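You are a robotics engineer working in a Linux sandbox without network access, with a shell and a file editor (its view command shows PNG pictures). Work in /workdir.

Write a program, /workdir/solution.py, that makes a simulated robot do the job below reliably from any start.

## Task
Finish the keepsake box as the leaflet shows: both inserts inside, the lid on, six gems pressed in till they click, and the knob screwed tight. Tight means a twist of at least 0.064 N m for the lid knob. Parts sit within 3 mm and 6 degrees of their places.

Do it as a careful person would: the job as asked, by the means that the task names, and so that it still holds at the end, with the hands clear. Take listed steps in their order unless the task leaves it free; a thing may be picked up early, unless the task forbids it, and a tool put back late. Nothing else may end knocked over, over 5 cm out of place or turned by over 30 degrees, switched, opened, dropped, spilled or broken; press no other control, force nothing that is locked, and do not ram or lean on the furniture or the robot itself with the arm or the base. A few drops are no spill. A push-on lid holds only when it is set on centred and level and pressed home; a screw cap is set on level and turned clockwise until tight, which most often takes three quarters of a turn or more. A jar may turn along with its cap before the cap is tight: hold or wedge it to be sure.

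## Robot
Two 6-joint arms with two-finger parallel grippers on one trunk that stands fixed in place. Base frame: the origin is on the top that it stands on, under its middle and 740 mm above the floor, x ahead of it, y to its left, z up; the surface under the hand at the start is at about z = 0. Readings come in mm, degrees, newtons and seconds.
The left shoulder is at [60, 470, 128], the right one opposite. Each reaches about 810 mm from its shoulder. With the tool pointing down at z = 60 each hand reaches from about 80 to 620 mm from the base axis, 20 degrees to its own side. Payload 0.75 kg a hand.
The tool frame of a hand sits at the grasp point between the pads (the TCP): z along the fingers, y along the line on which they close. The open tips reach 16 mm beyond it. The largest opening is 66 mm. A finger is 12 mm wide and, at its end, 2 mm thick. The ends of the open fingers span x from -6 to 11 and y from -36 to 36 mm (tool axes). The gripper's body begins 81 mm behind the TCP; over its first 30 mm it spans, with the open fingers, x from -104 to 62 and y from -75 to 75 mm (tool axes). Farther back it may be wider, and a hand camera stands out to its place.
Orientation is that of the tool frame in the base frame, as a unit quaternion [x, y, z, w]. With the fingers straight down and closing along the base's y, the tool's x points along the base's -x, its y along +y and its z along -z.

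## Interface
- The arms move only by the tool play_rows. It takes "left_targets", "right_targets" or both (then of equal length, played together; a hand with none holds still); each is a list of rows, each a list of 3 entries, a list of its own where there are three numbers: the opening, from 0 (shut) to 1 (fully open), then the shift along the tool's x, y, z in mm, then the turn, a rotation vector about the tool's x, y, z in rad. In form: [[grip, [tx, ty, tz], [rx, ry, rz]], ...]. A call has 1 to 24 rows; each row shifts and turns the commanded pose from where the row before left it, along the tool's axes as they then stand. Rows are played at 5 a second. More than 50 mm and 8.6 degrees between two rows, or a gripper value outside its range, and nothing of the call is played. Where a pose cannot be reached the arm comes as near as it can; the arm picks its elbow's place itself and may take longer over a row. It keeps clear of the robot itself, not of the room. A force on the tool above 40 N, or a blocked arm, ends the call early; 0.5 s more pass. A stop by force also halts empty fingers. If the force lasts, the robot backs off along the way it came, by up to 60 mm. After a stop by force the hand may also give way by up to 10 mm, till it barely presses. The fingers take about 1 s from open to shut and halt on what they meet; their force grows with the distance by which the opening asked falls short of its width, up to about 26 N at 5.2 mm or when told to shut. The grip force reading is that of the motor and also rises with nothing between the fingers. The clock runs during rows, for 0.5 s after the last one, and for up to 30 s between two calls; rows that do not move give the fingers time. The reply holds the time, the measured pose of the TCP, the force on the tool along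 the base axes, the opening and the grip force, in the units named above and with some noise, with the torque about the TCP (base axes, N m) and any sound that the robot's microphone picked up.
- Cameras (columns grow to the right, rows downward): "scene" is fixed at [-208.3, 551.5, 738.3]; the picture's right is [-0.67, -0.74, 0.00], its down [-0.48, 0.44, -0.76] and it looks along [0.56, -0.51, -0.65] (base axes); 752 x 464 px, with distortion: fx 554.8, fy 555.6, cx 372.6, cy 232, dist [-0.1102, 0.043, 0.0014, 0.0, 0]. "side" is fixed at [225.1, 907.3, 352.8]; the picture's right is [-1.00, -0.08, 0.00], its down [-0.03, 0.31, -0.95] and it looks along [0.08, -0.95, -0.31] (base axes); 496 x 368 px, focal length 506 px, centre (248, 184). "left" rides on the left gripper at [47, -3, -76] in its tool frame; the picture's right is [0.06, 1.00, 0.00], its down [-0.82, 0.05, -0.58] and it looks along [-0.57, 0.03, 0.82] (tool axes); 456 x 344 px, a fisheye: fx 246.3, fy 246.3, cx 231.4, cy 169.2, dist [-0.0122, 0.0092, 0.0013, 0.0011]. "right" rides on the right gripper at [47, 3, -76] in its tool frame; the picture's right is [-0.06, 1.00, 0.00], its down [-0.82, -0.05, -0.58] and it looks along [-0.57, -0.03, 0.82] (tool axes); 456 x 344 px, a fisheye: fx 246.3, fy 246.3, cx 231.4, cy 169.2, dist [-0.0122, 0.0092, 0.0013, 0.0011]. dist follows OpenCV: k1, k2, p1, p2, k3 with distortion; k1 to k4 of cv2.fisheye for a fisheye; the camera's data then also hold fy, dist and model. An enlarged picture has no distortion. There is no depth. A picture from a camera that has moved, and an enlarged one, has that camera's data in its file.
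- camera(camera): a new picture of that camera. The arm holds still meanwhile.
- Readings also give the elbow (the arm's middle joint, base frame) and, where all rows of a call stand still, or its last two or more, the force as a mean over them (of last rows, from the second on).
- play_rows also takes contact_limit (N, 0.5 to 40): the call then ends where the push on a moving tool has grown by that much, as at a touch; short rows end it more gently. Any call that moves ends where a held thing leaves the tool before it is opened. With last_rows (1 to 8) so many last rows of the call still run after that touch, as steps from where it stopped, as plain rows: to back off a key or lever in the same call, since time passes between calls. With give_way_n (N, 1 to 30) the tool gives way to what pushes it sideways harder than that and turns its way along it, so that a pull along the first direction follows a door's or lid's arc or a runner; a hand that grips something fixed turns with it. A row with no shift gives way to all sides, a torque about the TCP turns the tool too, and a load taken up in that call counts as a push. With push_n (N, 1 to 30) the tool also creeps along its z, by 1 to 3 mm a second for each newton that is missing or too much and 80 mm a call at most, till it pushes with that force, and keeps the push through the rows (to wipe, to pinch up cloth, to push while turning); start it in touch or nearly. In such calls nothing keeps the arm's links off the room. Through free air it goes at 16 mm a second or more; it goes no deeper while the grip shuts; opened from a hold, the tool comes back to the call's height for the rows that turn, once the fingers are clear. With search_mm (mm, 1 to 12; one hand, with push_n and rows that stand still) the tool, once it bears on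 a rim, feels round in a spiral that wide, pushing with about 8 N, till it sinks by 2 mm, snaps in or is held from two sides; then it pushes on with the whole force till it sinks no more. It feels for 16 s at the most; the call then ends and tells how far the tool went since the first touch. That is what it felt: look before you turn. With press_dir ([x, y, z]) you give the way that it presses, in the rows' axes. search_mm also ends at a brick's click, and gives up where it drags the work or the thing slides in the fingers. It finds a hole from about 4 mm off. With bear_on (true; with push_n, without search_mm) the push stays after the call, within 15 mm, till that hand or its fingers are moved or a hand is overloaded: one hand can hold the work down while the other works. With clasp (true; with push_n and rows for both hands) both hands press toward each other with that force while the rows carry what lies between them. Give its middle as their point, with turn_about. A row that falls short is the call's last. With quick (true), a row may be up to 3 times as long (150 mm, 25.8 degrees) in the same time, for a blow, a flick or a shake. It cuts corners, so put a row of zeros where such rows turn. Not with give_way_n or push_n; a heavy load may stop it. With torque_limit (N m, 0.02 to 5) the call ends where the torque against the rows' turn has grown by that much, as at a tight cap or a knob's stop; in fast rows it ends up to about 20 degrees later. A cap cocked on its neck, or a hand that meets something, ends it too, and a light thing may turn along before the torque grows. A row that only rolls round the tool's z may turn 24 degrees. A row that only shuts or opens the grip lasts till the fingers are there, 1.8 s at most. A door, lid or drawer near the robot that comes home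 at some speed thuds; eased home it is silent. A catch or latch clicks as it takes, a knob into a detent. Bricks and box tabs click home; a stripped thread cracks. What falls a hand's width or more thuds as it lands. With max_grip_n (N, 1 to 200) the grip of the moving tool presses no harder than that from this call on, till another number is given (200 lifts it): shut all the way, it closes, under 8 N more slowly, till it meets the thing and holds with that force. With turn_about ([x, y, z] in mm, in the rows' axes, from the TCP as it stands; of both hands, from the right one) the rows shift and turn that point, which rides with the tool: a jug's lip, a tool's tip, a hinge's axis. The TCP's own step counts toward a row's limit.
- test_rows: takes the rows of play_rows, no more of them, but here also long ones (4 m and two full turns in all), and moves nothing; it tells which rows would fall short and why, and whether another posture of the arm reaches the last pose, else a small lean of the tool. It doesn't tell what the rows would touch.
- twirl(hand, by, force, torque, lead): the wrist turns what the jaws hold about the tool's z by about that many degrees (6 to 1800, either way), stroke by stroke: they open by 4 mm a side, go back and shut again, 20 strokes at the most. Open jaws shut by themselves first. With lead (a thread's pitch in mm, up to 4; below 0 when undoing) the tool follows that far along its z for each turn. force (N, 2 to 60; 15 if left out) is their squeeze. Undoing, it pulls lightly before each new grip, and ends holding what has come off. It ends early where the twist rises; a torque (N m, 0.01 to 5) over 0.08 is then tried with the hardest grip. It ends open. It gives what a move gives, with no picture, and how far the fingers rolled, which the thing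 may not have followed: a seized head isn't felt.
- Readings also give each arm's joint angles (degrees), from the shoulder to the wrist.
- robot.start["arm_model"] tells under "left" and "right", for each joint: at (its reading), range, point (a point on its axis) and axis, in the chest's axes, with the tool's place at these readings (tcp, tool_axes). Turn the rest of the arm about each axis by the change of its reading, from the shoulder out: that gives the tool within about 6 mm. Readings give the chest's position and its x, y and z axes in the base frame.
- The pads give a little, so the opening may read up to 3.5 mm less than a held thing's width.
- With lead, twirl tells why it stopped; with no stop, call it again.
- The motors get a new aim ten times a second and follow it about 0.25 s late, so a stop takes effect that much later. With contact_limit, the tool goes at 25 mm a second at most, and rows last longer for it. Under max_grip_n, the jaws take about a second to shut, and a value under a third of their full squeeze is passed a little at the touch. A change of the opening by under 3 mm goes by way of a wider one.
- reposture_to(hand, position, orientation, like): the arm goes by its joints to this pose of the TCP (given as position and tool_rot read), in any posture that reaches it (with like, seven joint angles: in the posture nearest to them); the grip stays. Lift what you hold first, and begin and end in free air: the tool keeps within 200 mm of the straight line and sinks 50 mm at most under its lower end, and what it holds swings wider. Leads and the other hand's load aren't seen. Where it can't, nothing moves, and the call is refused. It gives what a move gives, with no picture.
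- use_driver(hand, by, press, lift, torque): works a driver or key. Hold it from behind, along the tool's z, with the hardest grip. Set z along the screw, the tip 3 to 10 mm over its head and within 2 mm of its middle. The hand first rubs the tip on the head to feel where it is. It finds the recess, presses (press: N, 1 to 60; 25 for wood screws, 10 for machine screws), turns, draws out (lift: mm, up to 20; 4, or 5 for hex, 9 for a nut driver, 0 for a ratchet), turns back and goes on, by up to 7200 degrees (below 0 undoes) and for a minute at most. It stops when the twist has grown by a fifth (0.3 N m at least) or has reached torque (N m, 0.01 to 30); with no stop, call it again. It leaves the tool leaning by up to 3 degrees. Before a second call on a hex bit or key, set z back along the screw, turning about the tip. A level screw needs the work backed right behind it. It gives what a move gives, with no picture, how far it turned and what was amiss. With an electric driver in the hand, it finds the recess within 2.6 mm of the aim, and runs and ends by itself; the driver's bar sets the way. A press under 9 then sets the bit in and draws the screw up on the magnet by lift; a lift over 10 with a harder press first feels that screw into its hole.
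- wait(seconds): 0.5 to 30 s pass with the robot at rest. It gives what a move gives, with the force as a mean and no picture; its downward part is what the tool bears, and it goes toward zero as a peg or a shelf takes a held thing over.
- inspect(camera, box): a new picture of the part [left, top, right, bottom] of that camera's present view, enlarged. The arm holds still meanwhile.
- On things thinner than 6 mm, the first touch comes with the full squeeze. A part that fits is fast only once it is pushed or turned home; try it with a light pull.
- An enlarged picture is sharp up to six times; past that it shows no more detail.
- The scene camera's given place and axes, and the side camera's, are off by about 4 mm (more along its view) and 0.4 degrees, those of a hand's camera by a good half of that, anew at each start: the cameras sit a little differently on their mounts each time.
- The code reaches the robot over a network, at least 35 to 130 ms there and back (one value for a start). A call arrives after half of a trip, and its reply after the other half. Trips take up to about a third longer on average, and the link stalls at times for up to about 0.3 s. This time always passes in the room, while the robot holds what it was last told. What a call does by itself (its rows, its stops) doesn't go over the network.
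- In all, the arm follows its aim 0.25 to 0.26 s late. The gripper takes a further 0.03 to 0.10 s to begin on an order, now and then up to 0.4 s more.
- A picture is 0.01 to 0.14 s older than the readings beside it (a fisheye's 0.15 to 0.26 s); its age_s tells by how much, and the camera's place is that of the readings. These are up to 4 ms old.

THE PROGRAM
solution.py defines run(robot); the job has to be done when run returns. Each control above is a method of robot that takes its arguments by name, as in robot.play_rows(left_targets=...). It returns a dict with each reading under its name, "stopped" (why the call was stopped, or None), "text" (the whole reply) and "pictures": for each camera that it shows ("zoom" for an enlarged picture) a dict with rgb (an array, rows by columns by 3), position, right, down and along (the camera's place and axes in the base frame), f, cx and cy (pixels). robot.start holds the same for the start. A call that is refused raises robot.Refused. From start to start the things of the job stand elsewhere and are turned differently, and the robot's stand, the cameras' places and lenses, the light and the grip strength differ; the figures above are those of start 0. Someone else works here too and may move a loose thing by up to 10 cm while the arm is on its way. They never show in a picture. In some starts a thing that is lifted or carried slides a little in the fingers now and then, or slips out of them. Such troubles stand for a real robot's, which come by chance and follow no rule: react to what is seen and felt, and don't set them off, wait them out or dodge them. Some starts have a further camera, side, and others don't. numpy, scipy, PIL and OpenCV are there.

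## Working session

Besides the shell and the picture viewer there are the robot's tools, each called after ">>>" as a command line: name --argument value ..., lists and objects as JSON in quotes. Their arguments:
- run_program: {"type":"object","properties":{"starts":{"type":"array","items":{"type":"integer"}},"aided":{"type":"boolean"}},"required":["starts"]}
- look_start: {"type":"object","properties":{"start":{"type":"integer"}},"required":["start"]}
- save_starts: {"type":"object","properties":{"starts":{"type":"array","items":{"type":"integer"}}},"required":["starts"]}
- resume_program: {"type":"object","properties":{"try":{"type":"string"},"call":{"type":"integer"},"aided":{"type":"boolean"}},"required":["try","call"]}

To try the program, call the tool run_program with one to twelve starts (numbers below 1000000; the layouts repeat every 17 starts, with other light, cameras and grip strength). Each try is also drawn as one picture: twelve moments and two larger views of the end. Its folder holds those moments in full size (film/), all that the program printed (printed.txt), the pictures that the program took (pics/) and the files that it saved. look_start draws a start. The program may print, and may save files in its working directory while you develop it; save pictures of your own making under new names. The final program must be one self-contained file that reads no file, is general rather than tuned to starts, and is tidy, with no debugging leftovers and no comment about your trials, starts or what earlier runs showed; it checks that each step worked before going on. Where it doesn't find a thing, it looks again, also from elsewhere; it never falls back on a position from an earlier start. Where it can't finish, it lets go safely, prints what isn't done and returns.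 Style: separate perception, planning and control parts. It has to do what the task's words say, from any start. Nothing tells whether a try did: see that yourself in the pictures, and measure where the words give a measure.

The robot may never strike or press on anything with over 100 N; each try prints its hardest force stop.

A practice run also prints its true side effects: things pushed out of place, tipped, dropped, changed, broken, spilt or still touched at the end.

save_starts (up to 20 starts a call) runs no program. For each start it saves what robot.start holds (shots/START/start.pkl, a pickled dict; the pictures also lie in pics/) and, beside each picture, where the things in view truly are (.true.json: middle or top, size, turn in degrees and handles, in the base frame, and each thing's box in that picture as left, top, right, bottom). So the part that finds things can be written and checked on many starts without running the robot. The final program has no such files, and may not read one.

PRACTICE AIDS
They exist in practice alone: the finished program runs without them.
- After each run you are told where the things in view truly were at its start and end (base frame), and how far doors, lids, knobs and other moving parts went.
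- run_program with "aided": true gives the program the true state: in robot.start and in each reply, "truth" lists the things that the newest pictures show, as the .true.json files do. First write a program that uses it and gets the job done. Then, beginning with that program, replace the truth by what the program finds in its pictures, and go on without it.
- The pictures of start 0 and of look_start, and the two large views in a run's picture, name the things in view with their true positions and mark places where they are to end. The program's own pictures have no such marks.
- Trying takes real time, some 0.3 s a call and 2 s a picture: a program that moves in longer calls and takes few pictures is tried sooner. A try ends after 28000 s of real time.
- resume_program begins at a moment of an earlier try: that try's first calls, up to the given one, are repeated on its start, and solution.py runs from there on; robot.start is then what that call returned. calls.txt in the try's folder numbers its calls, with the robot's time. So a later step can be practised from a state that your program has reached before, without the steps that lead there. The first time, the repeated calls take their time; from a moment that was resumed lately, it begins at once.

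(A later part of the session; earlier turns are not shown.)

```bash
cd /workdir; cat src/a_geom.py src/b_kin.py src/d_view.py
```

```text
from itertools import islice

import cv2
import numpy as np
from scipy import ndimage
from scipy.spatial import ConvexHull
from scipy.spatial.transform import Rotation

# ======================================================================================
# Geometry: poses are 4x4 matrices, lengths are mm, angles are degrees unless said so
# ======================================================================================

UP = np.array([0.0, 0.0, 1.0])


def pose(rotation=np.eye(3), position=(0, 0, 0)):
    matrix = np.eye(4)
    matrix[:3, :3], matrix[:3, 3] = rotation, position
    return matrix


def shift(x, y, z):
    return pose(position=(x, y, z))


def turn(axis, degrees):
    i, j = {"x": (1, 2), "y": (2, 0), "z": (0, 1)}[axis]
    c, s = np.cos(np.radians(degrees)), np.sin(np.radians(degrees))
    matrix = np.eye(4)
    matrix[i, i], matrix[i, j], matrix[j, i], matrix[j, j] = c, -s, s, c
    return matrix


def inverse(matrix):
    return pose(matrix[:3, :3].T, -matrix[:3, :3].T @ matrix[:3, 3])


def apply(matrix, points):
    return np.asarray(points, float) @ matrix[:3, :3].T + matrix[:3, 3]


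def unit(vectors):
    return vectors / np.maximum(np.linalg.norm(vectors, axis=-1, keepdims=True), 1e-9)


def nudged(matrix, step):
    """The pose shifted by step[:3] and turned about its own origin by step[3:] (rad, outer axes)."""
    return pose(cv2.Rodrigues(np.array(step[3:], float))[0] @ matrix[:3, :3], matrix[:3, 3] + step[:3])


def difference(to, start):
    """The step with which nudged() takes start to the other pose."""
    spin = Rotation.from_matrix(to[:3, :3] @ start[:3, :3].T).as_rotvec()
    return np.r_[to[:3, 3] - start[:3, 3], spin]


def yaw_of(matrix):
    return np.degrees(np.arctan2(matrix[1, 0] - matrix[0, 1], matrix[0, 0] + matrix[1, 1]))


def tilt_of(matrix):
    return np.degrees(np.arccos(np.clip(matrix[2, 2], -1, 1)))


def wrapped(degrees, period=360.0):
    return (degrees + period / 2) % period - period / 2


class Kinematics:
    """One arm: waist, shoulder, elbow, forearm roll, wrist pitch and wrist roll, and its hand camera.

    Joint angles are those that the motors read; offsets tells by how much the true ones differ.
    """

    READINGS = [0, 1, 3, 4, 5, 6]

    def __init__(self, start, side):
        model = start["arm_model"][side]
        points = np.array(model["point"]) + np.array(start["chest position"])
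        mirror = -1.0 if side == "left" else 1.0
        self.signs = np.array([mirror, 1, 1, mirror, 1, mirror])
        limits = np.array(model["range"])[self.READINGS] * self.signs[:, None]
        self.low, self.high = limits.min(axis=1), limits.max(axis=1)
        self.shoulder = points[1]
        upper, heading = points[3] - points[1], np.radians(mirror * model["at"][0])
        outward = upper[0] * np.cos(heading) + upper[1] * np.sin(heading)
        self.crook = np.degrees(np.arctan2(outward, upper[2])) - model["at"][1]
        self.upper, self.fore = np.linalg.norm(upper), np.linalg.norm(points[5] - points[3])
        self.hand = np.linalg.norm(np.array(model["tcp"]) - np.array(model["point"][5]))
        self.offsets = np.zeros(6)
        axes = [(-0.06 * mirror, 0.9982, 0), (-0.8166, -0.0492 * mirror, -0.5751), (-0.574, -0.0343 * mirror, 0.8181)]
        self.mount = pose(Rotation.from_matrix(np.transpose(axes)).as_matrix(), (47, 2.8 * mirror, -75.6))

    def from_readings(self, angles):
        return np.array(angles)[self.READINGS] * self.signs

    def frames(self, q):
        """The frames at the waist, shoulder, elbow, forearm, wrist and TCP."""
        q = q + self.offsets
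        waist = shift(*self.shoulder) @ turn("z", q[0])
        shoulder = waist @ turn("y", q[1] + self.crook - 90)
        elbow = shoulder @ shift(self.upper, 0, 0) @ turn("y", q[2] - self.crook)
        forearm = elbow @ shift(self.fore, 0, 0) @ turn("x", q[3])
        wrist = forearm @ turn("y", q[4])
        tool = wrist @ shift(self.hand, 0, 0) @ turn("y", 90) @ turn("z", q[5])
        return waist, shoulder, elbow, forearm, wrist, tool

    def tool(self, q):
        return self.frames(q)[-1]

    def jacobian(self, q, point):
        """Motion (mm, rad) of a point that rides with the tool, for one degree of each joint."""
        frames = self.frames(q)
        axes = np.array([frame[:3, k] for frame, k in zip(frames, (2, 1, 1, 0, 1, 2))])
        arms = point - np.array([frame[:3, 3] for frame in frames])
        return np.radians(np.hstack([np.cross(axes, arms), axes])).T

    def wrist(self, tool):
        """The way from the shoulder to the wrist."""
        return tool[:3, 3] - self.hand * tool[:3, 2] - self.shoulder

    def solve(self, tool, near=None):
        """Joint angles for a tool pose (elbow up), or None if it is out of reach."""
        wrist = self.wrist(tool)
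        span = np.linalg.norm(wrist)
        bend = (span ** 2 - self.upper ** 2 - self.fore ** 2) / (2 * self.upper * self.fore)
        if abs(bend) >= 1:
            return None
        bend = np.arccos(bend)
        rise = np.arcsin(wrist[2] / span) + np.arctan2(self.fore * np.sin(bend), self.upper + self.fore * np.cos(bend))
        q = np.zeros(6)
        q[:3] = np.degrees([np.arctan2(wrist[1], wrist[0]), np.pi / 2 - rise, bend]) + [0, -self.crook, self.crook]
        forearm = turn("z", q[0]) @ turn("y", q[1] + q[2] - 90)
        local = forearm[:3, :3].T @ tool[:3, :3] @ turn("y", -90)[:3, :3]
        q[3:] = np.degrees([np.arctan2(local[1, 0], -local[2, 0]), np.arccos(np.clip(local[0, 0], -1, 1)),
                            np.arctan2(local[0, 1], local[0, 2])])
        q -= self.offsets
        if near is not None:
            q[5] = near[5] + wrapped(q[5] - near[5])
        return q

    def room(self, q):
        """Degrees left to the nearest joint limit."""
        return min((q - self.low).min(), (self.high - q).min())

    def line(self, start, end, pace=30.0):
        """Joint angles from start to end along which the TCP goes straight, beginning and ending gently."""
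        begin, finish = self.tool(start)[:3, 3], self.tool(end)[:3, 3]
        swing = np.abs(end - start)
        count = int(max(np.linalg.norm(finish - begin) / pace, (swing[0] + swing[3:].sum()) / 7)) + 1
        speeds = np.r_[0.3, 0.7, np.ones(count - 1), 0.7, 0.3]
        path = []
        for share in np.cumsum(speeds) / speeds.sum():
            between = start + share * (end - start)
            q = self.solve(pose(self.tool(between)[:3, :3], begin + share * (finish - begin)), near=between)
            path.append(between if q is None else q)
        return path


# ======================================================================================
# Perception: cameras, and fitting a part's outline to the edges in pictures
# ======================================================================================

class View:
    """A picture together with its lens and the best known pose of its camera."""

    def __init__(self, picture, camera=None):
        self.rgb = picture["rgb"].astype(np.float32)
        self.size = np.array(self.rgb.shape[1::-1])
        self.camera = given_camera(picture) if camera is None else camera
        self.focal = np.array([picture["f"], picture.get("fy", picture["f"])])
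        self.centre = np.array([picture["cx"], picture["cy"]]) - 0.5
        self.lens, self.dist = picture.get("model"), np.array(picture.get("dist", [0.0] * 5), float)
        self.screens = []

    @property
    def eye(self):
        return self.camera[:3, 3]

    def pixels(self, points):
        local = apply(inverse(self.camera), np.atleast_2d(points))
        k = self.dist
        if self.lens == "fisheye":
            radius = np.maximum(np.hypot(local[:, 0], local[:, 1]), 1e-9)
            angle = np.arctan2(radius, local[:, 2])
            flat = local[:, :2] * (angle * np.polyval([k[3], k[2], k[1], k[0], 1], angle ** 2) / radius)[:, None]
        else:
            flat = local[:, :2] / np.maximum(local[:, 2:], 1e-3)
            if self.lens:
                x, y = flat.T
                r2 = np.minimum(x * x + y * y, 3.0)
                flat = flat * np.polyval([k[4], k[1], k[0], 1], r2)[:, None] + np.c_[
                    2 * k[2] * x * y + k[3] * (r2 + 2 * x * x), k[2] * (r2 + 2 * y * y) + 2 * k[3] * x * y]
        return flat * self.focal + self.centre

    def rays(self, pixels):
        flat = ((np.atleast_2d(pixels) - self.centre) / self.focal).reshape(-1, 1, 2)
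        if self.lens == "fisheye":
            flat = cv2.fisheye.undistortPoints(flat, np.eye(3), self.dist[:4])
        elif self.lens:
            flat = cv2.undistortPoints(flat, np.eye(3), self.dist)
        return unit(np.c_[flat.reshape(-1, 2), np.ones(len(flat))]) @ self.camera[:3, :3].T

    def on_level(self, pixels, height):
        """Where the rays through these pixels meet a level plane."""
        rays = self.rays(pixels)
        return self.eye + rays * ((height - self.eye[2]) / np.minimum(rays[:, 2], -1e-3))[:, None]

    def scale(self, point):
        """Pixels per mm at a point."""
        return self.focal[0] / np.linalg.norm(point - self.eye)

    def shows(self, pixels, margin=0):
        return ((pixels >= margin) & (pixels <= self.size - 1 - margin)).all(axis=-1)

    def sees(self, points, screens=()):
        """Which points lie in the picture and behind none of the screens, given as (solid, pose)."""
        seen = self.shows(self.pixels(points), 3)
        for solid, place in [*self.screens, *screens]:
            back = inverse(place)
            seen &= ~solid.crossed(apply(back, self.eye), apply(back, points), grow=0.6)
        return seen

    def colours(self, pixels):
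        pixels = pixels.astype(np.float32)
        return cv2.remap(self.rgb, pixels[..., 0], pixels[..., 1], cv2.INTER_LINEAR, borderMode=cv2.BORDER_REPLICATE)


def given_camera(picture):
    axes = np.column_stack([picture["right"], picture["down"], picture["along"]])
    return pose(Rotation.from_matrix(axes).as_matrix(), picture["position"])


class Solid:
    """A convex piece of a part or of the hand."""

    def __init__(self, vertices):
        hull = ConvexHull(vertices)
        self.vertices = np.asarray(vertices, float)[hull.vertices]
        self.planes = np.unique(hull.equations.round(5), axis=0)
        self.middle = self.vertices.mean(axis=0)

    def outline(self, eye, spacing):
        """Points on the silhouette seen from the eye, with its direction (clockwise in a picture)."""
        along = unit(self.middle - eye)
        right = unit(np.cross(along, np.eye(3)[np.argmin(np.abs(along))]))
        local = (self.vertices - eye) @ np.c_[right, np.cross(along, right), along]
        flat = local[:, :2] / np.maximum(local[:, 2:], 1.0) * np.linalg.norm(self.middle - eye)
        order = cv2.convexHull(flat.astype(np.float32), returnPoints=False).ravel()
        return along_polygon(self.vertices[order], flat[order], spacing)

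    def crossed(self, eye, points, grow=0.0, beyond=False):
        """Whether the sight line to each point (or on past it) passes through this solid."""
        room = -(self.planes[:, :3] @ eye + self.planes[:, 3] - grow)
        rate = (points - eye) @ self.planes[:, :3].T
        meets = room / np.where(np.abs(rate) < 1e-9, 1e-9, rate)
        enter = np.where(rate < 0, meets, 0).max(axis=1)
        leave = np.where(rate >= 0, meets, np.inf).min(axis=1)
        return enter < (leave if beyond else np.minimum(leave, 1.0))


def along_polygon(corners, flat, spacing):
    sides = np.roll(corners, -1, axis=0) - corners
    lengths = np.maximum(np.linalg.norm(np.roll(flat, -1, axis=0) - flat, axis=1), 1e-9)
    ends = np.cumsum(lengths)
    count = max(int(ends[-1] / spacing), 12)
    marks = (np.arange(count) + 0.5) * ends[-1] / count
    side = np.searchsorted(ends, marks)
    share = 1 - (ends[side] - marks) / lengths[side]
    return corners[side] + sides[side] * share[:, None], unit(sides[side])


def block(x, y, z):
    """A cuboid from its ranges along the three axes."""
    return Solid(np.array([(a, b, c) for a in x for b in y for c in z], float))


def tint(rgb, weights):
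    """How strongly colours lean the way of the weights; it hardly changes with the light."""
    return np.log(rgb + 12.0) @ np.asarray(weights, np.float32)


class Edges:
    """The visible outline of a shape in some views, with the colours on a line across each of its points.

    slope: pixels by which each point moves outward with the pose; clarity: how clearly the shape's
    tint falls off at each offset from -reach to reach.
    """

    def __init__(self, views, shape, place, search, screens=()):
        self.reach = int(np.clip(search * max(view.scale(place[:3, 3]) for view in views), 3, 70))
        steps = np.arange(-self.reach - 4, self.reach + 5, dtype=float)
        slopes, colours, levels = [np.zeros((0, 6))], [np.zeros((0, len(steps), 3))], [np.zeros((0, len(steps)))]
        for view in views:
            spacing = max(3.0 / view.scale(place[:3, 3]), shape.spacing)
            for points, directions, weights in shape.contours(apply(inverse(place), view.eye), spacing):
                points, directions = apply(place, points), directions @ place[:3, :3].T
                seen = view.sees(points, screens)
                if not seen.any():
                    continue
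                points, pixels = points[seen], view.pixels(points[seen])
                motion = np.stack([view.pixels(points + 0.01 * axis) - pixels for axis in np.eye(3)], axis=2) / 0.01
                along = unit(np.einsum("nij,nj->ni", motion, directions[seen]))
                normals = along[:, ::-1] * [1, -1]
                slope = np.einsum("ni,nij->nj", normals, motion)
                lines = pixels[:, None] + steps[None, :, None] * normals[:, None]
                slopes.append(np.hstack([slope, np.cross(points - place[:3, 3], slope)]))
                colours.append(sum(view.colours(lines + k * along[:, None]) for k in (-1, 0, 1)) / 3)
                levels.append(tint(colours[-1], weights))
        self.slope, self.colours = np.concatenate(slopes), np.concatenate(colours)
        level = np.concatenate(levels)
        level = (level[:, :-2] + level[:, 1:-1] + level[:, 2:]) / 3
        self.fall = level[:, 1:-5] - level[:, 5:-1]
        self.clarity = np.clip((self.fall - 0.04) / 0.10, 0, 1)

    def offsets(self):
        """For each point, the offset of the best edge near it, and that edge's clarity."""
        steps, rows = np.arange(-self.reach, self.reach + 1), np.arange(len(self.slope))
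        best = np.argmax(self.fall * np.exp(-0.5 * (steps / (1.2 * self.reach)) ** 2), axis=1)
        window = self.colours[rows[:, None], best[:, None] + np.arange(1, 8)]
        contrast = window[:, :1] - window[:, -1:]
        share = ((window - window[:, -1:]) * contrast).sum(-1) / ((contrast ** 2).sum(-1) + 1.0)
        return steps[best] - 3.5 + np.clip(share, 0, 1).sum(axis=1), self.clarity[rows, best]

    def best_step(self, stiffness):
        """Tries a grid of pose changes, along the three ways in which the outline may move most."""
        root = np.linalg.cholesky(np.linalg.inv(stiffness))
        _, gains, ways = np.linalg.svd(self.slope @ root / np.sqrt(len(self.slope) / 2), full_matrices=False)
        cell = max(self.reach / 10, 1.0)
        counts = np.minimum(2.5 * gains[:3], self.reach) // cell
        grid = np.stack(np.meshgrid(*[np.arange(-n, n + 1) * cell / (g + 1e-9) for n, g in zip(counts, gains)]), -1)
        grid = grid.reshape(-1, 3)
        steps = grid @ ways[:3] @ root.T
        strength = ndimage.maximum_filter1d(np.sqrt(np.clip(self.fall - 0.03, 0, 0.4)), 2 * int(cell / 2) + 1, axis=1)
        strength = np.pad(strength, ((0, 0), (1, 1)))
        rows = np.arange(0, len(self.slope), 1 + len(self.slope) // 400)
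        places = np.clip(np.rint(self.slope[rows] @ steps.T) + self.reach + 1, 0, 2 * self.reach + 2).astype(int)
        score = strength[rows[:, None], places].mean(axis=0) * (1 - 0.015 * (grid ** 2).sum(axis=1))
        return steps[np.argmax(score)]


def edge_weights(errors, clarity, tolerance):
    """Inverse variances of edge offsets; those far beyond the tolerance count for next to nothing."""
    return clarity / (1 + (errors / tolerance) ** 2) ** 2 / (3 * tolerance ** 2)


class Fit:
    """A pose, with the share of the visible outline that lies on edges there, and how well these fix the pose.

    weakest is that share for the level direction in which it is least, so a long thing's ends count too.
    """

    def __init__(self, place, slope=np.zeros((0, 6)), agreement=np.zeros(0), information=np.zeros((6, 6))):
        self.place, self.count, self.information = place, len(slope), information
        self.support = agreement.sum() / max(self.count, 1)
        angles = np.radians(np.arange(0, 180, 10))
        facing = (unit(slope[:, :2]) @ [np.cos(angles), np.sin(angles)]) ** 4
        self.weakest = (agreement @ facing / (facing.sum(axis=0) + 1.5)).min()


def stiffness_of(spread, axes=np.eye(3)):
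    """The inverse covariance of a pose that is known to so many mm and degrees, along and about the axes."""
    both = np.kron(np.eye(2), axes[:3, :3])
    return both @ np.diag(1 / np.r_[spread[:3], np.radians(spread[3:])] ** 2) @ both.T


def fit_outline(views, shape, guess, spread, screens=(), axes=np.eye(3)):
    """Moves a shape, within about the spread of the guess, till its outline lies on the edges in the views."""
    stiffness, search = stiffness_of(spread, axes), 2.5 * max(spread[:3])
    edges = Edges(views, shape, guess, search, screens)
    if len(edges.slope) < 12:
        return Fit(guess)
    place, settled = nudged(guess, edges.best_step(stiffness)), 0
    search = min(search / 3, 2 + search / 8)
    while settled < 3:
        edges = Edges(views, shape, place, search, screens)
        offset, clarity = edges.offsets()
        step, drift = np.zeros(6), difference(guess, place)
        for width in (0.6, 0.4, 0.3, 0.2):
            weight = edge_weights(offset - edges.slope @ step, clarity, max(width * edges.reach, 0.9))
            information = (edges.slope * weight[:, None]).T @ edges.slope
            step = np.linalg.solve(information + stiffness, edges.slope.T @ (weight * offset) + stiffness @ drift)
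        place = nudged(place, step)
        settled += edges.reach <= 3
        search *= 0.65
    return Fit(place, edges.slope, clarity * np.exp(-0.5 * ((offset - edges.slope @ step) / 1.3) ** 2), information)
```

```bash
cd /workdir; cat src/e_parts.py src/f_calib.py src/g_find.py
```

```text
# ======================================================================================
# Perception: the parts. Each has its origin in the middle of its foot, x along its length
# ======================================================================================

BROWN, DARK, CREAM, MAUVE = (0.7, -0.1, -0.6), (-0.1, -0.2, -0.3), (-0.5, 0.9, 0.2), (0.0, -0.8, 0.8)
GOLD, PINK, TEAL, PURPLE = (0.4, 0.3, -0.7), (0.7, -1.0, 0.3), (-0.7, 0.4, 0.3), (0.1, -0.9, 0.7)


class Shape:
    """A part as a union of convex solids of one colour."""

    def __init__(self, solids, colour, spacing=0.0):
        self.solids, self.colour, self.spacing = solids, colour, spacing
        self.vertices = np.vstack([solid.vertices for solid in solids])

    def contours(self, eye, spacing):
        points, directions = [], []
        for solid in self.solids:
            rim, along = solid.outline(eye, spacing)
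            free = np.ones(len(rim), bool)
            for other in self.solids:
                if other is not solid:
                    free &= ~other.crossed(eye, rim, grow=-0.05, beyond=True)
            points.append(rim[free])
            directions.append(along[free])
        return [(np.vstack(points), np.vstack(directions), self.colour)]


def flat_outline(corners, height, spacing, eye):
    """Points round a level polygon (corners anticlockwise from above), clockwise in a picture."""
    corners = np.asarray(corners, float)[::-1]
    return along_polygon(np.c_[corners, np.full(len(corners), height)], corners, spacing)


def rectangle(x, y):
    return [(x[0], y[0]), (x[1], y[0]), (x[1], y[1]), (x[0], y[1])]


class Tray(Shape):
    """A cuboid that is open on top, where its inside looks darker than its rim."""

    def __init__(self, size, wall, colour):
        x, y = size[0] / 2, size[1] / 2
        super().__init__([block((-x, x), (-y, y), (0, size[2]))], colour, 2.0)
        self.mouth, self.height = rectangle((wall - x, x - wall), (wall - y, y - wall)), size[2]
        self.walls = [block(*ranges, (0, size[2])) for side in (-1, 1) for ranges in (
            ((side * (x - wall), side * x), (-y, y)), ((-x, x), (side * (y - wall), side * y)))]

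    def contours(self, eye, spacing):
        return super().contours(eye, spacing) + [(*flat_outline(self.mouth, self.height, spacing, eye), DARK)]


def ellipse(x, y, count=32):
    angles = np.arange(count) * 2 * np.pi / count
    return np.c_[x * np.cos(angles), y * np.sin(angles)]


def octagon(half, cut):
    near = half - cut
    return np.array([(half, -near), (half, near), (near, half), (-near, half),
                     (-half, near), (-half, -near), (-near, -half), (near, -half)])


def stack(*levels):
    """The convex solid round level outlines, each given with its height."""
    return Solid(np.vstack([np.c_[corners, np.full(len(corners), z)] for corners, z in levels]))


def inside(corners, points):
    sides = np.roll(corners, -1, axis=0) - corners
    reach = points[:, None] - corners
    return (sides[:, 0] * reach[..., 1] - sides[:, 1] * reach[..., 0] >= 0).all(axis=1)


class Bezel(Shape):
    """A gold ring on the lid with a chamfered mouth; grown(d) is its outline, d mm outside the bore."""

    def __init__(self, grown, at, foot, height, wall, chamfer):
        top = foot + height
        super().__init__([stack((grown(wall) + at, foot), (grown(wall) + at, top))], GOLD)
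        self.bore = [(grown(0) + at, foot), (grown(0) + at, top - chamfer), (grown(chamfer) + at, top)]

    def contours(self, eye, spacing):
        points, directions = [], []
        for corners, z in self.bore:
            rim, along = flat_outline(corners, z, spacing, eye)
            seen = np.ones(len(rim), bool)
            for other, level in self.bore:
                if level != z:
                    seen &= inside(other, (eye + (rim - eye) * (level - eye[2]) / (z - eye[2]))[:, :2])
            points.append(rim[seen])
            directions.append(along[seen])
        return super().contours(eye, spacing) + [(np.vstack(points), np.vstack(directions), -np.array(GOLD))]


class Group:
    """Shapes that belong together; each may hide the outline of the others."""

    def __init__(self, base, fittings, spacing):
        self.base, self.fittings, self.spacing = base, fittings, spacing
        self.solids = [solid for shape in [base] + fittings for solid in shape.solids]
        self.vertices = np.vstack([solid.vertices for solid in self.solids])

    def contours(self, eye, spacing):
        result = []
        for shape in [self.base] + self.fittings:
            for points, directions, colour in shape.contours(eye, max(spacing, shape.spacing)):
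                free = np.ones(len(points), bool)
                for other in self.fittings:
                    if other is not shape:
                        free &= ~other.solids[0].crossed(eye, points, grow=0.5, beyond=True)
                result.append((points[free], directions[free], colour))
        return result


def dome(x, y):
    """A gem with an upright elliptic wall and a rounded crown."""
    crown = [(ellipse(x * np.cos(t), y * np.cos(t)), 8.8 + 4.1 * np.sin(t)) for t in np.radians([0, 20, 40, 60, 80])]
    return stack((ellipse(x - 0.5, y - 0.5), 0), (ellipse(x, y), 0.5), *crown)


def lid_shape():
    top, foot, bevel = LID_TOP, LID_PLUG, 0.5
    full, small = rectangle((-105, 105), (-29, 29)), rectangle((bevel - 105, 105 - bevel), (bevel - 29, 29 - bevel))
    slab = Shape([stack((small, foot), (full, foot + bevel), (full, top - bevel), (small, top))], CREAM, 2.5)
    bores = {"oval": lambda d: ellipse(8.55 + d, 14.1 + d), "square": lambda d: octagon(8.37 + d, 2.35 + 0.586 * d),
             "round": lambda d: ellipse(8 + d, 8 + d)}
    return Group(slab, [Bezel(bore, np.array([end * BEZEL_AT[cut], 0]), top, BEZEL_HEIGHT, 1.8, 1.2)
                        for cut, bore in bores.items() for end in (-1, 1)], 1.0)


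def ring_insert_shape():
    levels = [(0, 0, 0), (0, 0, 10), (0.85, 1, 20), (4.4, 4.4, 24)]
    return Shape([stack(*[(rectangle((x - 48, 48 - x), (y - 23, 23 - y)), z) for x, y, z in levels])], PINK, 1.5)


def knob_shape():
    def lathed(*profile):
        return stack(*[(ellipse(r, r), z) for r, z in profile])
    return Shape([lathed((7.9, 0), (6.4, 11.6)), lathed((7, 11.6), (11.8, 18), (11.8, 25), (9, 29))], GOLD)


def finger(*levels):
    """The finger on the +y side of a shut hand, from its half widths, and y, at heights above its tip."""
    return Solid(apply(TIPS, [(x * side, y, -back) for side in (-1, 1) for x, y, back in levels]))


class Fingertips(Shape):
    """The ends of both fingers at an opening, in the tool frame."""

    def __init__(self, width):
        end = finger((5.2, 0, 0), (5.2, 1.3, 0), (15.2, 3, 30), (12.8, 11.4, 30)).vertices + [0, width / 2, 0]
        super().__init__([Solid(end * [1, side, 1]) for side in (-1, 1)], DARK)

    def contours(self, eye, spacing):
        return [(points[points[:, 2] > -5], along[points[:, 2] > -5], colour)
                for points, along, colour in super().contours(eye, spacing)]


TIPS = shift(3, 0, 16)
FINGER = finger((5.2, 0, 0), (5.2, 1.6, 0), (15.2, 1.5, 30), (13.2, 11.4, 30), (29, 4, 72), (25, 27, 72))
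LID_PLUG, LID_TOP, BEZEL_HEIGHT = 6.0, 14.7, 3.75
BEZEL_AT = {"oval": 36.2, "square": 62.3, "round": 87.4}
BOARD = Shape([block((-356, 356), (-146, 146), (-0.1, 0))], MAUVE, 6.0)
BOARD_TOP, BOARD_HALF = 8.0, np.array([360.0, 150.0])
BOARD_SLAB = block((-360, 360), (-150, 150), (-BOARD_TOP, 0))
BOX = Tray((210, 58, 40), 5.0, BROWN)
LID = lid_shape()
RING_INSERT = ring_insert_shape()
EARRING_INSERT = Tray((96, 46, 22), 2.8, TEAL)
OVAL = Shape([dome(13.5, 8)], PINK)
SQUARE = Shape([stack((octagon(8, 1.9), 0), (octagon(8, 1.9), 8.8), (octagon(5.1, 1.4), 13))], TEAL)
ROUND = Shape([dome(7.5, 7.5)], PURPLE)
KNOB = knob_shape()
LEAFLET = Shape([stack((rectangle((-210, 210), (0, 195)), 0), (rectangle((-210, 210), (190, 195)), 265))], CREAM)


def fingers(tool, width):
    return [(FINGER, tool @ TIPS @ turn("z", angle) @ shift(0, width / 2, 0) @ inverse(TIPS)) for angle in (0, 180)]


class Kind:
    """A sort of thing. tips: how high above its foot it is held; period: the turn that leaves it alike."""

    def __init__(self, name, shape, hue, period, tips=None):
        self.name, self.shape, self.hue, self.period, self.tips = name, shape, hue, period, tips
        underside = shape.vertices[shape.vertices[:, 2] < shape.vertices[:, 2].min() + 0.01]
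        self.hull = Solid(np.vstack([shape.vertices, underside * [1, 1, 0]]))
        self.low, self.high = self.hull.vertices.min(axis=0), self.hull.vertices.max(axis=0)
        self.size, self.middle = self.high - self.low, (self.low + self.high) / 2
        self.small = self.size[0] < 40

    def rim(self, place):
        """Points all round the thing, low down."""
        corners = np.array(rectangle((self.low[0], self.high[0]), (self.low[1], self.high[1])))
        return apply(place, along_polygon(np.c_[corners, np.full(4, 5.0)], corners, 6.0)[0])

    def turns(self):
        return [turn("z", angle) for angle in range(0, 360, self.period)]

    def laid(self, attitude, spot):
        """The pose in this attitude with the middle over a spot, and the lowest point as high as that spot."""
        lowest = apply(attitude, self.hull.vertices)[:, 2].min()
        return shift(*(spot - np.r_[apply(attitude, self.middle)[:2], lowest])) @ attitude


class Thing:
    def __init__(self, kind, place):
        self.kind, self.shape, self.place = kind, kind.shape, place

    @property
    def points(self):
        return apply(self.place, self.kind.hull.vertices)

    @property
    def middle(self):
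        return apply(self.place, self.kind.middle)

    @property
    def screen(self):
        return self.kind.hull, self.place


KINDS = {kind.name: kind for kind in [
    Kind("board", BOARD, "board", 180), Kind("leaflet", LEAFLET, "cream", 360), Kind("box", BOX, "brown", 180),
    Kind("lid", LID, "cream", 180, LID_PLUG + 3.0),
    Kind("ring insert", RING_INSERT, "pink", 180, 14.0), Kind("earring insert", EARRING_INSERT, "teal", 180, 15.0),
    Kind("oval gem", OVAL, "pink", 180, 5.0), Kind("square gem", SQUARE, "teal", 90, 5.0),
    Kind("round gem", ROUND, "purple", 15, 5.0), Kind("knob", KNOB, "gold", 15, 15.0),
    Kind("spare yellow gem", OVAL, "yellow", 180), Kind("spare red gem", SQUARE, "red", 90)]}


# ======================================================================================
# Perception: where the hands and their cameras truly are
# ======================================================================================

OFFSET_SPREAD = np.array([0.8, 0.8, 1.0, 1.5, 2.5, 3.0])
JOINT_PLAY = np.array([0.1, 0.1, 0.1, 0.15, 0.15, 0.2])


class HandView(View):
    """A picture of a hand camera, posed by the joint readings and the present calibration."""

    def __init__(self, picture, model, q, width):
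        super().__init__(picture)
        self.picture, self.model, self.q, self.width = picture, model, q, width
        self.refresh()

    def refresh(self):
        self.tool = self.model.tool(self.q)
        self.camera = self.tool @ self.model.mount
        self.screens = fingers(self.tool, self.width)


def calibrate_mount(model, views):
    """Finds where the camera sits on the hand from the open fingertips in its pictures."""
    tips = Fingertips(np.mean([view.width for view in views]))
    fit = fit_outline([View(view.picture, model.mount) for view in views], tips, np.eye(4), [3, 3, 3, 0.1, 0.1, 0.1])
    if fit.support > 0.5:
        model.mount = inverse(fit.place) @ model.mount
    for view in views:
        view.refresh()


def calibrate_joints(views, landmarks, millimetres, degrees):
    """Refines the joint offsets, and the level landmarks' x, y and turn, so that all views agree on them.

    The views may be off by about so many millimetres and degrees beforehand.
    """
    models = list(dict.fromkeys(view.model for view in views))
    first = 6 * len(models)
    stiffness = np.diag(1 / np.r_[np.tile(OFFSET_SPREAD, len(models)), np.tile([50, 50, 0.2], len(landmarks))] ** 2)
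    sightings = []
    for view in views:
        for k, landmark in enumerate(landmarks):
            spread = [millimetres, millimetres, millimetres / 2, degrees, degrees, degrees]
            fit = fit_outline([view], landmark.shape, landmark.place, spread)
            if fit.support > 0.5 and fit.count > 40:
                jacobian = view.model.jacobian(view.q, landmark.place[:3, 3])
                effect = np.zeros((6, len(stiffness)))
                effect[:, 6 * models.index(view.model) + np.arange(6)] = -jacobian
                effect[[0, 1, 5], first + 3 * k + np.arange(3)] = 1
                play = (jacobian * JOINT_PLAY ** 2) @ jacobian.T
                weight = np.linalg.solve(np.eye(6) + fit.information @ play / 3, fit.information / 3)
                sightings.append((effect, weight, difference(fit.place, landmark.place)))
    drift = -np.r_[np.ravel([model.offsets for model in models]), np.zeros(3 * len(landmarks))]
    step = np.zeros(len(stiffness))
    for patience in (1e6, 200, 50, 25, 25):
        information, pull = stiffness.copy(), stiffness @ drift
        for effect, weight, seen in sightings:
            error = seen - effect @ step
            trusted = effect.T @ weight / (1 + error @ weight @ error / patience)
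            information += trusted @ effect
            pull += trusted @ seen
        step = np.linalg.solve(information, pull)
    for model, change in zip(models, step[:first].reshape(-1, 6)):
        model.offsets = model.offsets + change
    for landmark, (x, y, angle) in zip(landmarks, step[first:].reshape(-1, 3)):
        landmark.place = nudged(landmark.place, np.array([x, y, 0, 0, 0, angle]))
    for view in views:
        view.refresh()


# ======================================================================================
# Perception: searching the table for things by their colour and footprint
# ======================================================================================

# Colours as log(red / green), log(blue / green) and log brightness, less those of the board
PALETTE = {"board": (0, 0, 0), "wood": (0.01, -0.22, -0.05), "cream": (-0.08, -0.04, 0.3), "brown": (0.16, -0.15, -1.0),
           "grey": (-0.14, 0.1, -1.1), "pink": (0.42, 0.26, 0), "purple": (0.3, 0.66, -0.3), "teal": (-0.75, 0.06, -0.6),
           "gold": (0.1, -0.62, -0.15), "yellow": (0.02, -1.0, 0), "red": (0.92, 0.13, -0.57)}
BOARD_COLOUR = np.array([0.14, -0.1, 4.96])
COLOUR_SPREAD = np.array([0.08, 0.08, 0.35])


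def hue_shares(view, board):
    """For each pixel, how much it looks like each colour of the palette. The board sets the white balance."""
    level = np.log(view.rgb + 12.0)
    colours = np.dstack([level[..., 0] - level[..., 1], level[..., 2] - level[..., 1], level.mean(axis=2)])
    reference = BOARD_COLOUR
    if board is not None:
        spots = apply(board.place, np.mgrid[-340:341:20, -130:131:20, 0:1].reshape(3, -1).T)
        columns, rows = view.pixels(spots[view.sees(spots)]).astype(int).T
        if len(rows) > 60:
            reference = np.clip(np.median(colours[rows, columns], axis=0), *(reference + [[-1.5], [1.5]] * COLOUR_SPREAD))
    colours = ((colours - reference) / COLOUR_SPREAD).astype(np.float32)
    centres = (np.array(list(PALETTE.values())) / COLOUR_SPREAD).astype(np.float32)
    fits = colours @ centres.T - (centres ** 2).sum(axis=1) / 2
    shares = np.exp(fits - fits.max(axis=2, keepdims=True))
    shares = dict(zip(PALETTE, np.moveaxis(shares / shares.sum(axis=2, keepdims=True), 2, 0).copy()))
    shares["clutter"] = 1 - shares["board"] - shares["wood"] - shares["cream"]
    return shares


def unscreened(view, screens):
    """A picture that is 1 where none of the screens shows, and 0 where one does."""
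    columns, rows = np.meshgrid(*[np.arange(0, size, 4) + 1.5 for size in view.size])
    ends = view.eye + view.rays(np.c_[columns.ravel(), rows.ravel()])
    free = np.ones(len(ends), np.float32)
    for (solid, place), grow in [(screen, 1.5) for screen in view.screens] + [(screen, 5.0) for screen in screens]:
        back = inverse(place)
        free[solid.crossed(apply(back, view.eye), apply(back, ends), grow, beyond=True)] = 0
    return cv2.resize(free.reshape(columns.shape), tuple(view.size.tolist()))


class Chart:
    """The table as from straight above, put together from several views."""

    CELL = 2.0
    CORNER = np.array([0.0, -640.0])
    CELLS = (352, 640)

    def __init__(self, views, board=None):
        self.views = views
        self.shares = [hue_shares(view, board) for view in views]
        self.ignore([])

    def ignore(self, screens):
        self.masks = [unscreened(view, screens) for view in self.views]

    def likeness(self, hue, height):
        """How much each cell of a level plane looks like the colour; near and steep views count most."""
        coarse = np.array(self.CELLS) // 4
        spots = self.CORNER + self.CELL * (np.indices(coarse).reshape(2, -1).T * 4 + 1.5)
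        spots = np.c_[spots, np.full(len(spots), height)]
        total, weights = np.zeros(self.CELLS, np.float32), np.full(self.CELLS, 1e-3, np.float32)
        for view, shares, mask in zip(self.views, self.shares, self.masks):
            nearness = (300 * (view.eye[2] - height) / ((spots - view.eye) ** 2).sum(axis=1)) ** 3
            layers = np.c_[view.pixels(spots), nearness].reshape(*coarse, 3).astype(np.float32)
            columns, rows, nearness = cv2.split(cv2.resize(layers, self.CELLS[::-1]))
            weight = nearness * cv2.remap(mask, columns, rows, cv2.INTER_LINEAR)
            total += weight * cv2.remap(shares[hue], columns, rows, cv2.INTER_LINEAR)
            weights += weight
        return total / weights

    def bands(self, kind, yaw):
        """Weights that average over a band just inside the footprint, and over one outside it."""
        band = min(kind.size[1] / 2, 24 if kind.size[1] > 100 else 12)
        count = int((np.hypot(*np.maximum(-kind.low, kind.high)[:2]) + band + 4) / self.CELL)
        spots = self.CELL * np.mgrid[-count:count + 1, -count:count + 1].reshape(2, -1).T @ turn("z", yaw)[:2, :2]
        if kind.small:
            depth = (1 - np.linalg.norm(spots / kind.high[:2], axis=1)) * kind.high[1]
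        else:
            depth = np.minimum(spots - kind.low[:2], kind.high[:2] - spots).min(axis=1)
        inner, outer = (depth > 0) & (depth < band), (depth < -3) & (depth > -3 - band)
        if kind.name == "leaflet":
            inner, outer = inner & (spots[:, 1] < 40), outer & (spots[:, 1] < 40)
        return [(cells / cells.sum()).reshape(2 * count + 1, -1).astype(np.float32) for cells in (inner, outer)]

    def search(self, kind, foot, count, yaws=None):
        """The places where such a thing, standing at this height, is most likely to be, as (score, place)."""
        height = foot + (0 if kind.name == "leaflet" else 0.75 * kind.high[2])
        likeness = self.likeness(kind.hue, height)
        layers = likeness, likeness + 0.4 * self.likeness("clutter", height)
        if yaws is None:
            yaws = np.arange(0, 180, 1500 / (kind.size[0] + 50)) if kind.period == 180 else [0]
        scores = np.array([np.subtract(*[cv2.filter2D(layer, -1, band, borderType=cv2.BORDER_CONSTANT)
                                         for layer, band in zip(layers, self.bands(kind, yaw))]) for yaw in yaws])
        best = scores.max(axis=0)
        peaks = np.argwhere((best == ndimage.maximum_filter(best, int(kind.size[1] / self.CELL) + 3)) & (best > 0.05))
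        peaks = sorted(map(tuple, peaks), key=lambda peak: -best[peak])[:count]
        return [(best[peak], shift(*(self.CORNER + self.CELL * np.array(peak)), foot)
                 @ turn("z", yaws[scores[:, peak[0], peak[1]].argmax()])) for peak in peaks]
```

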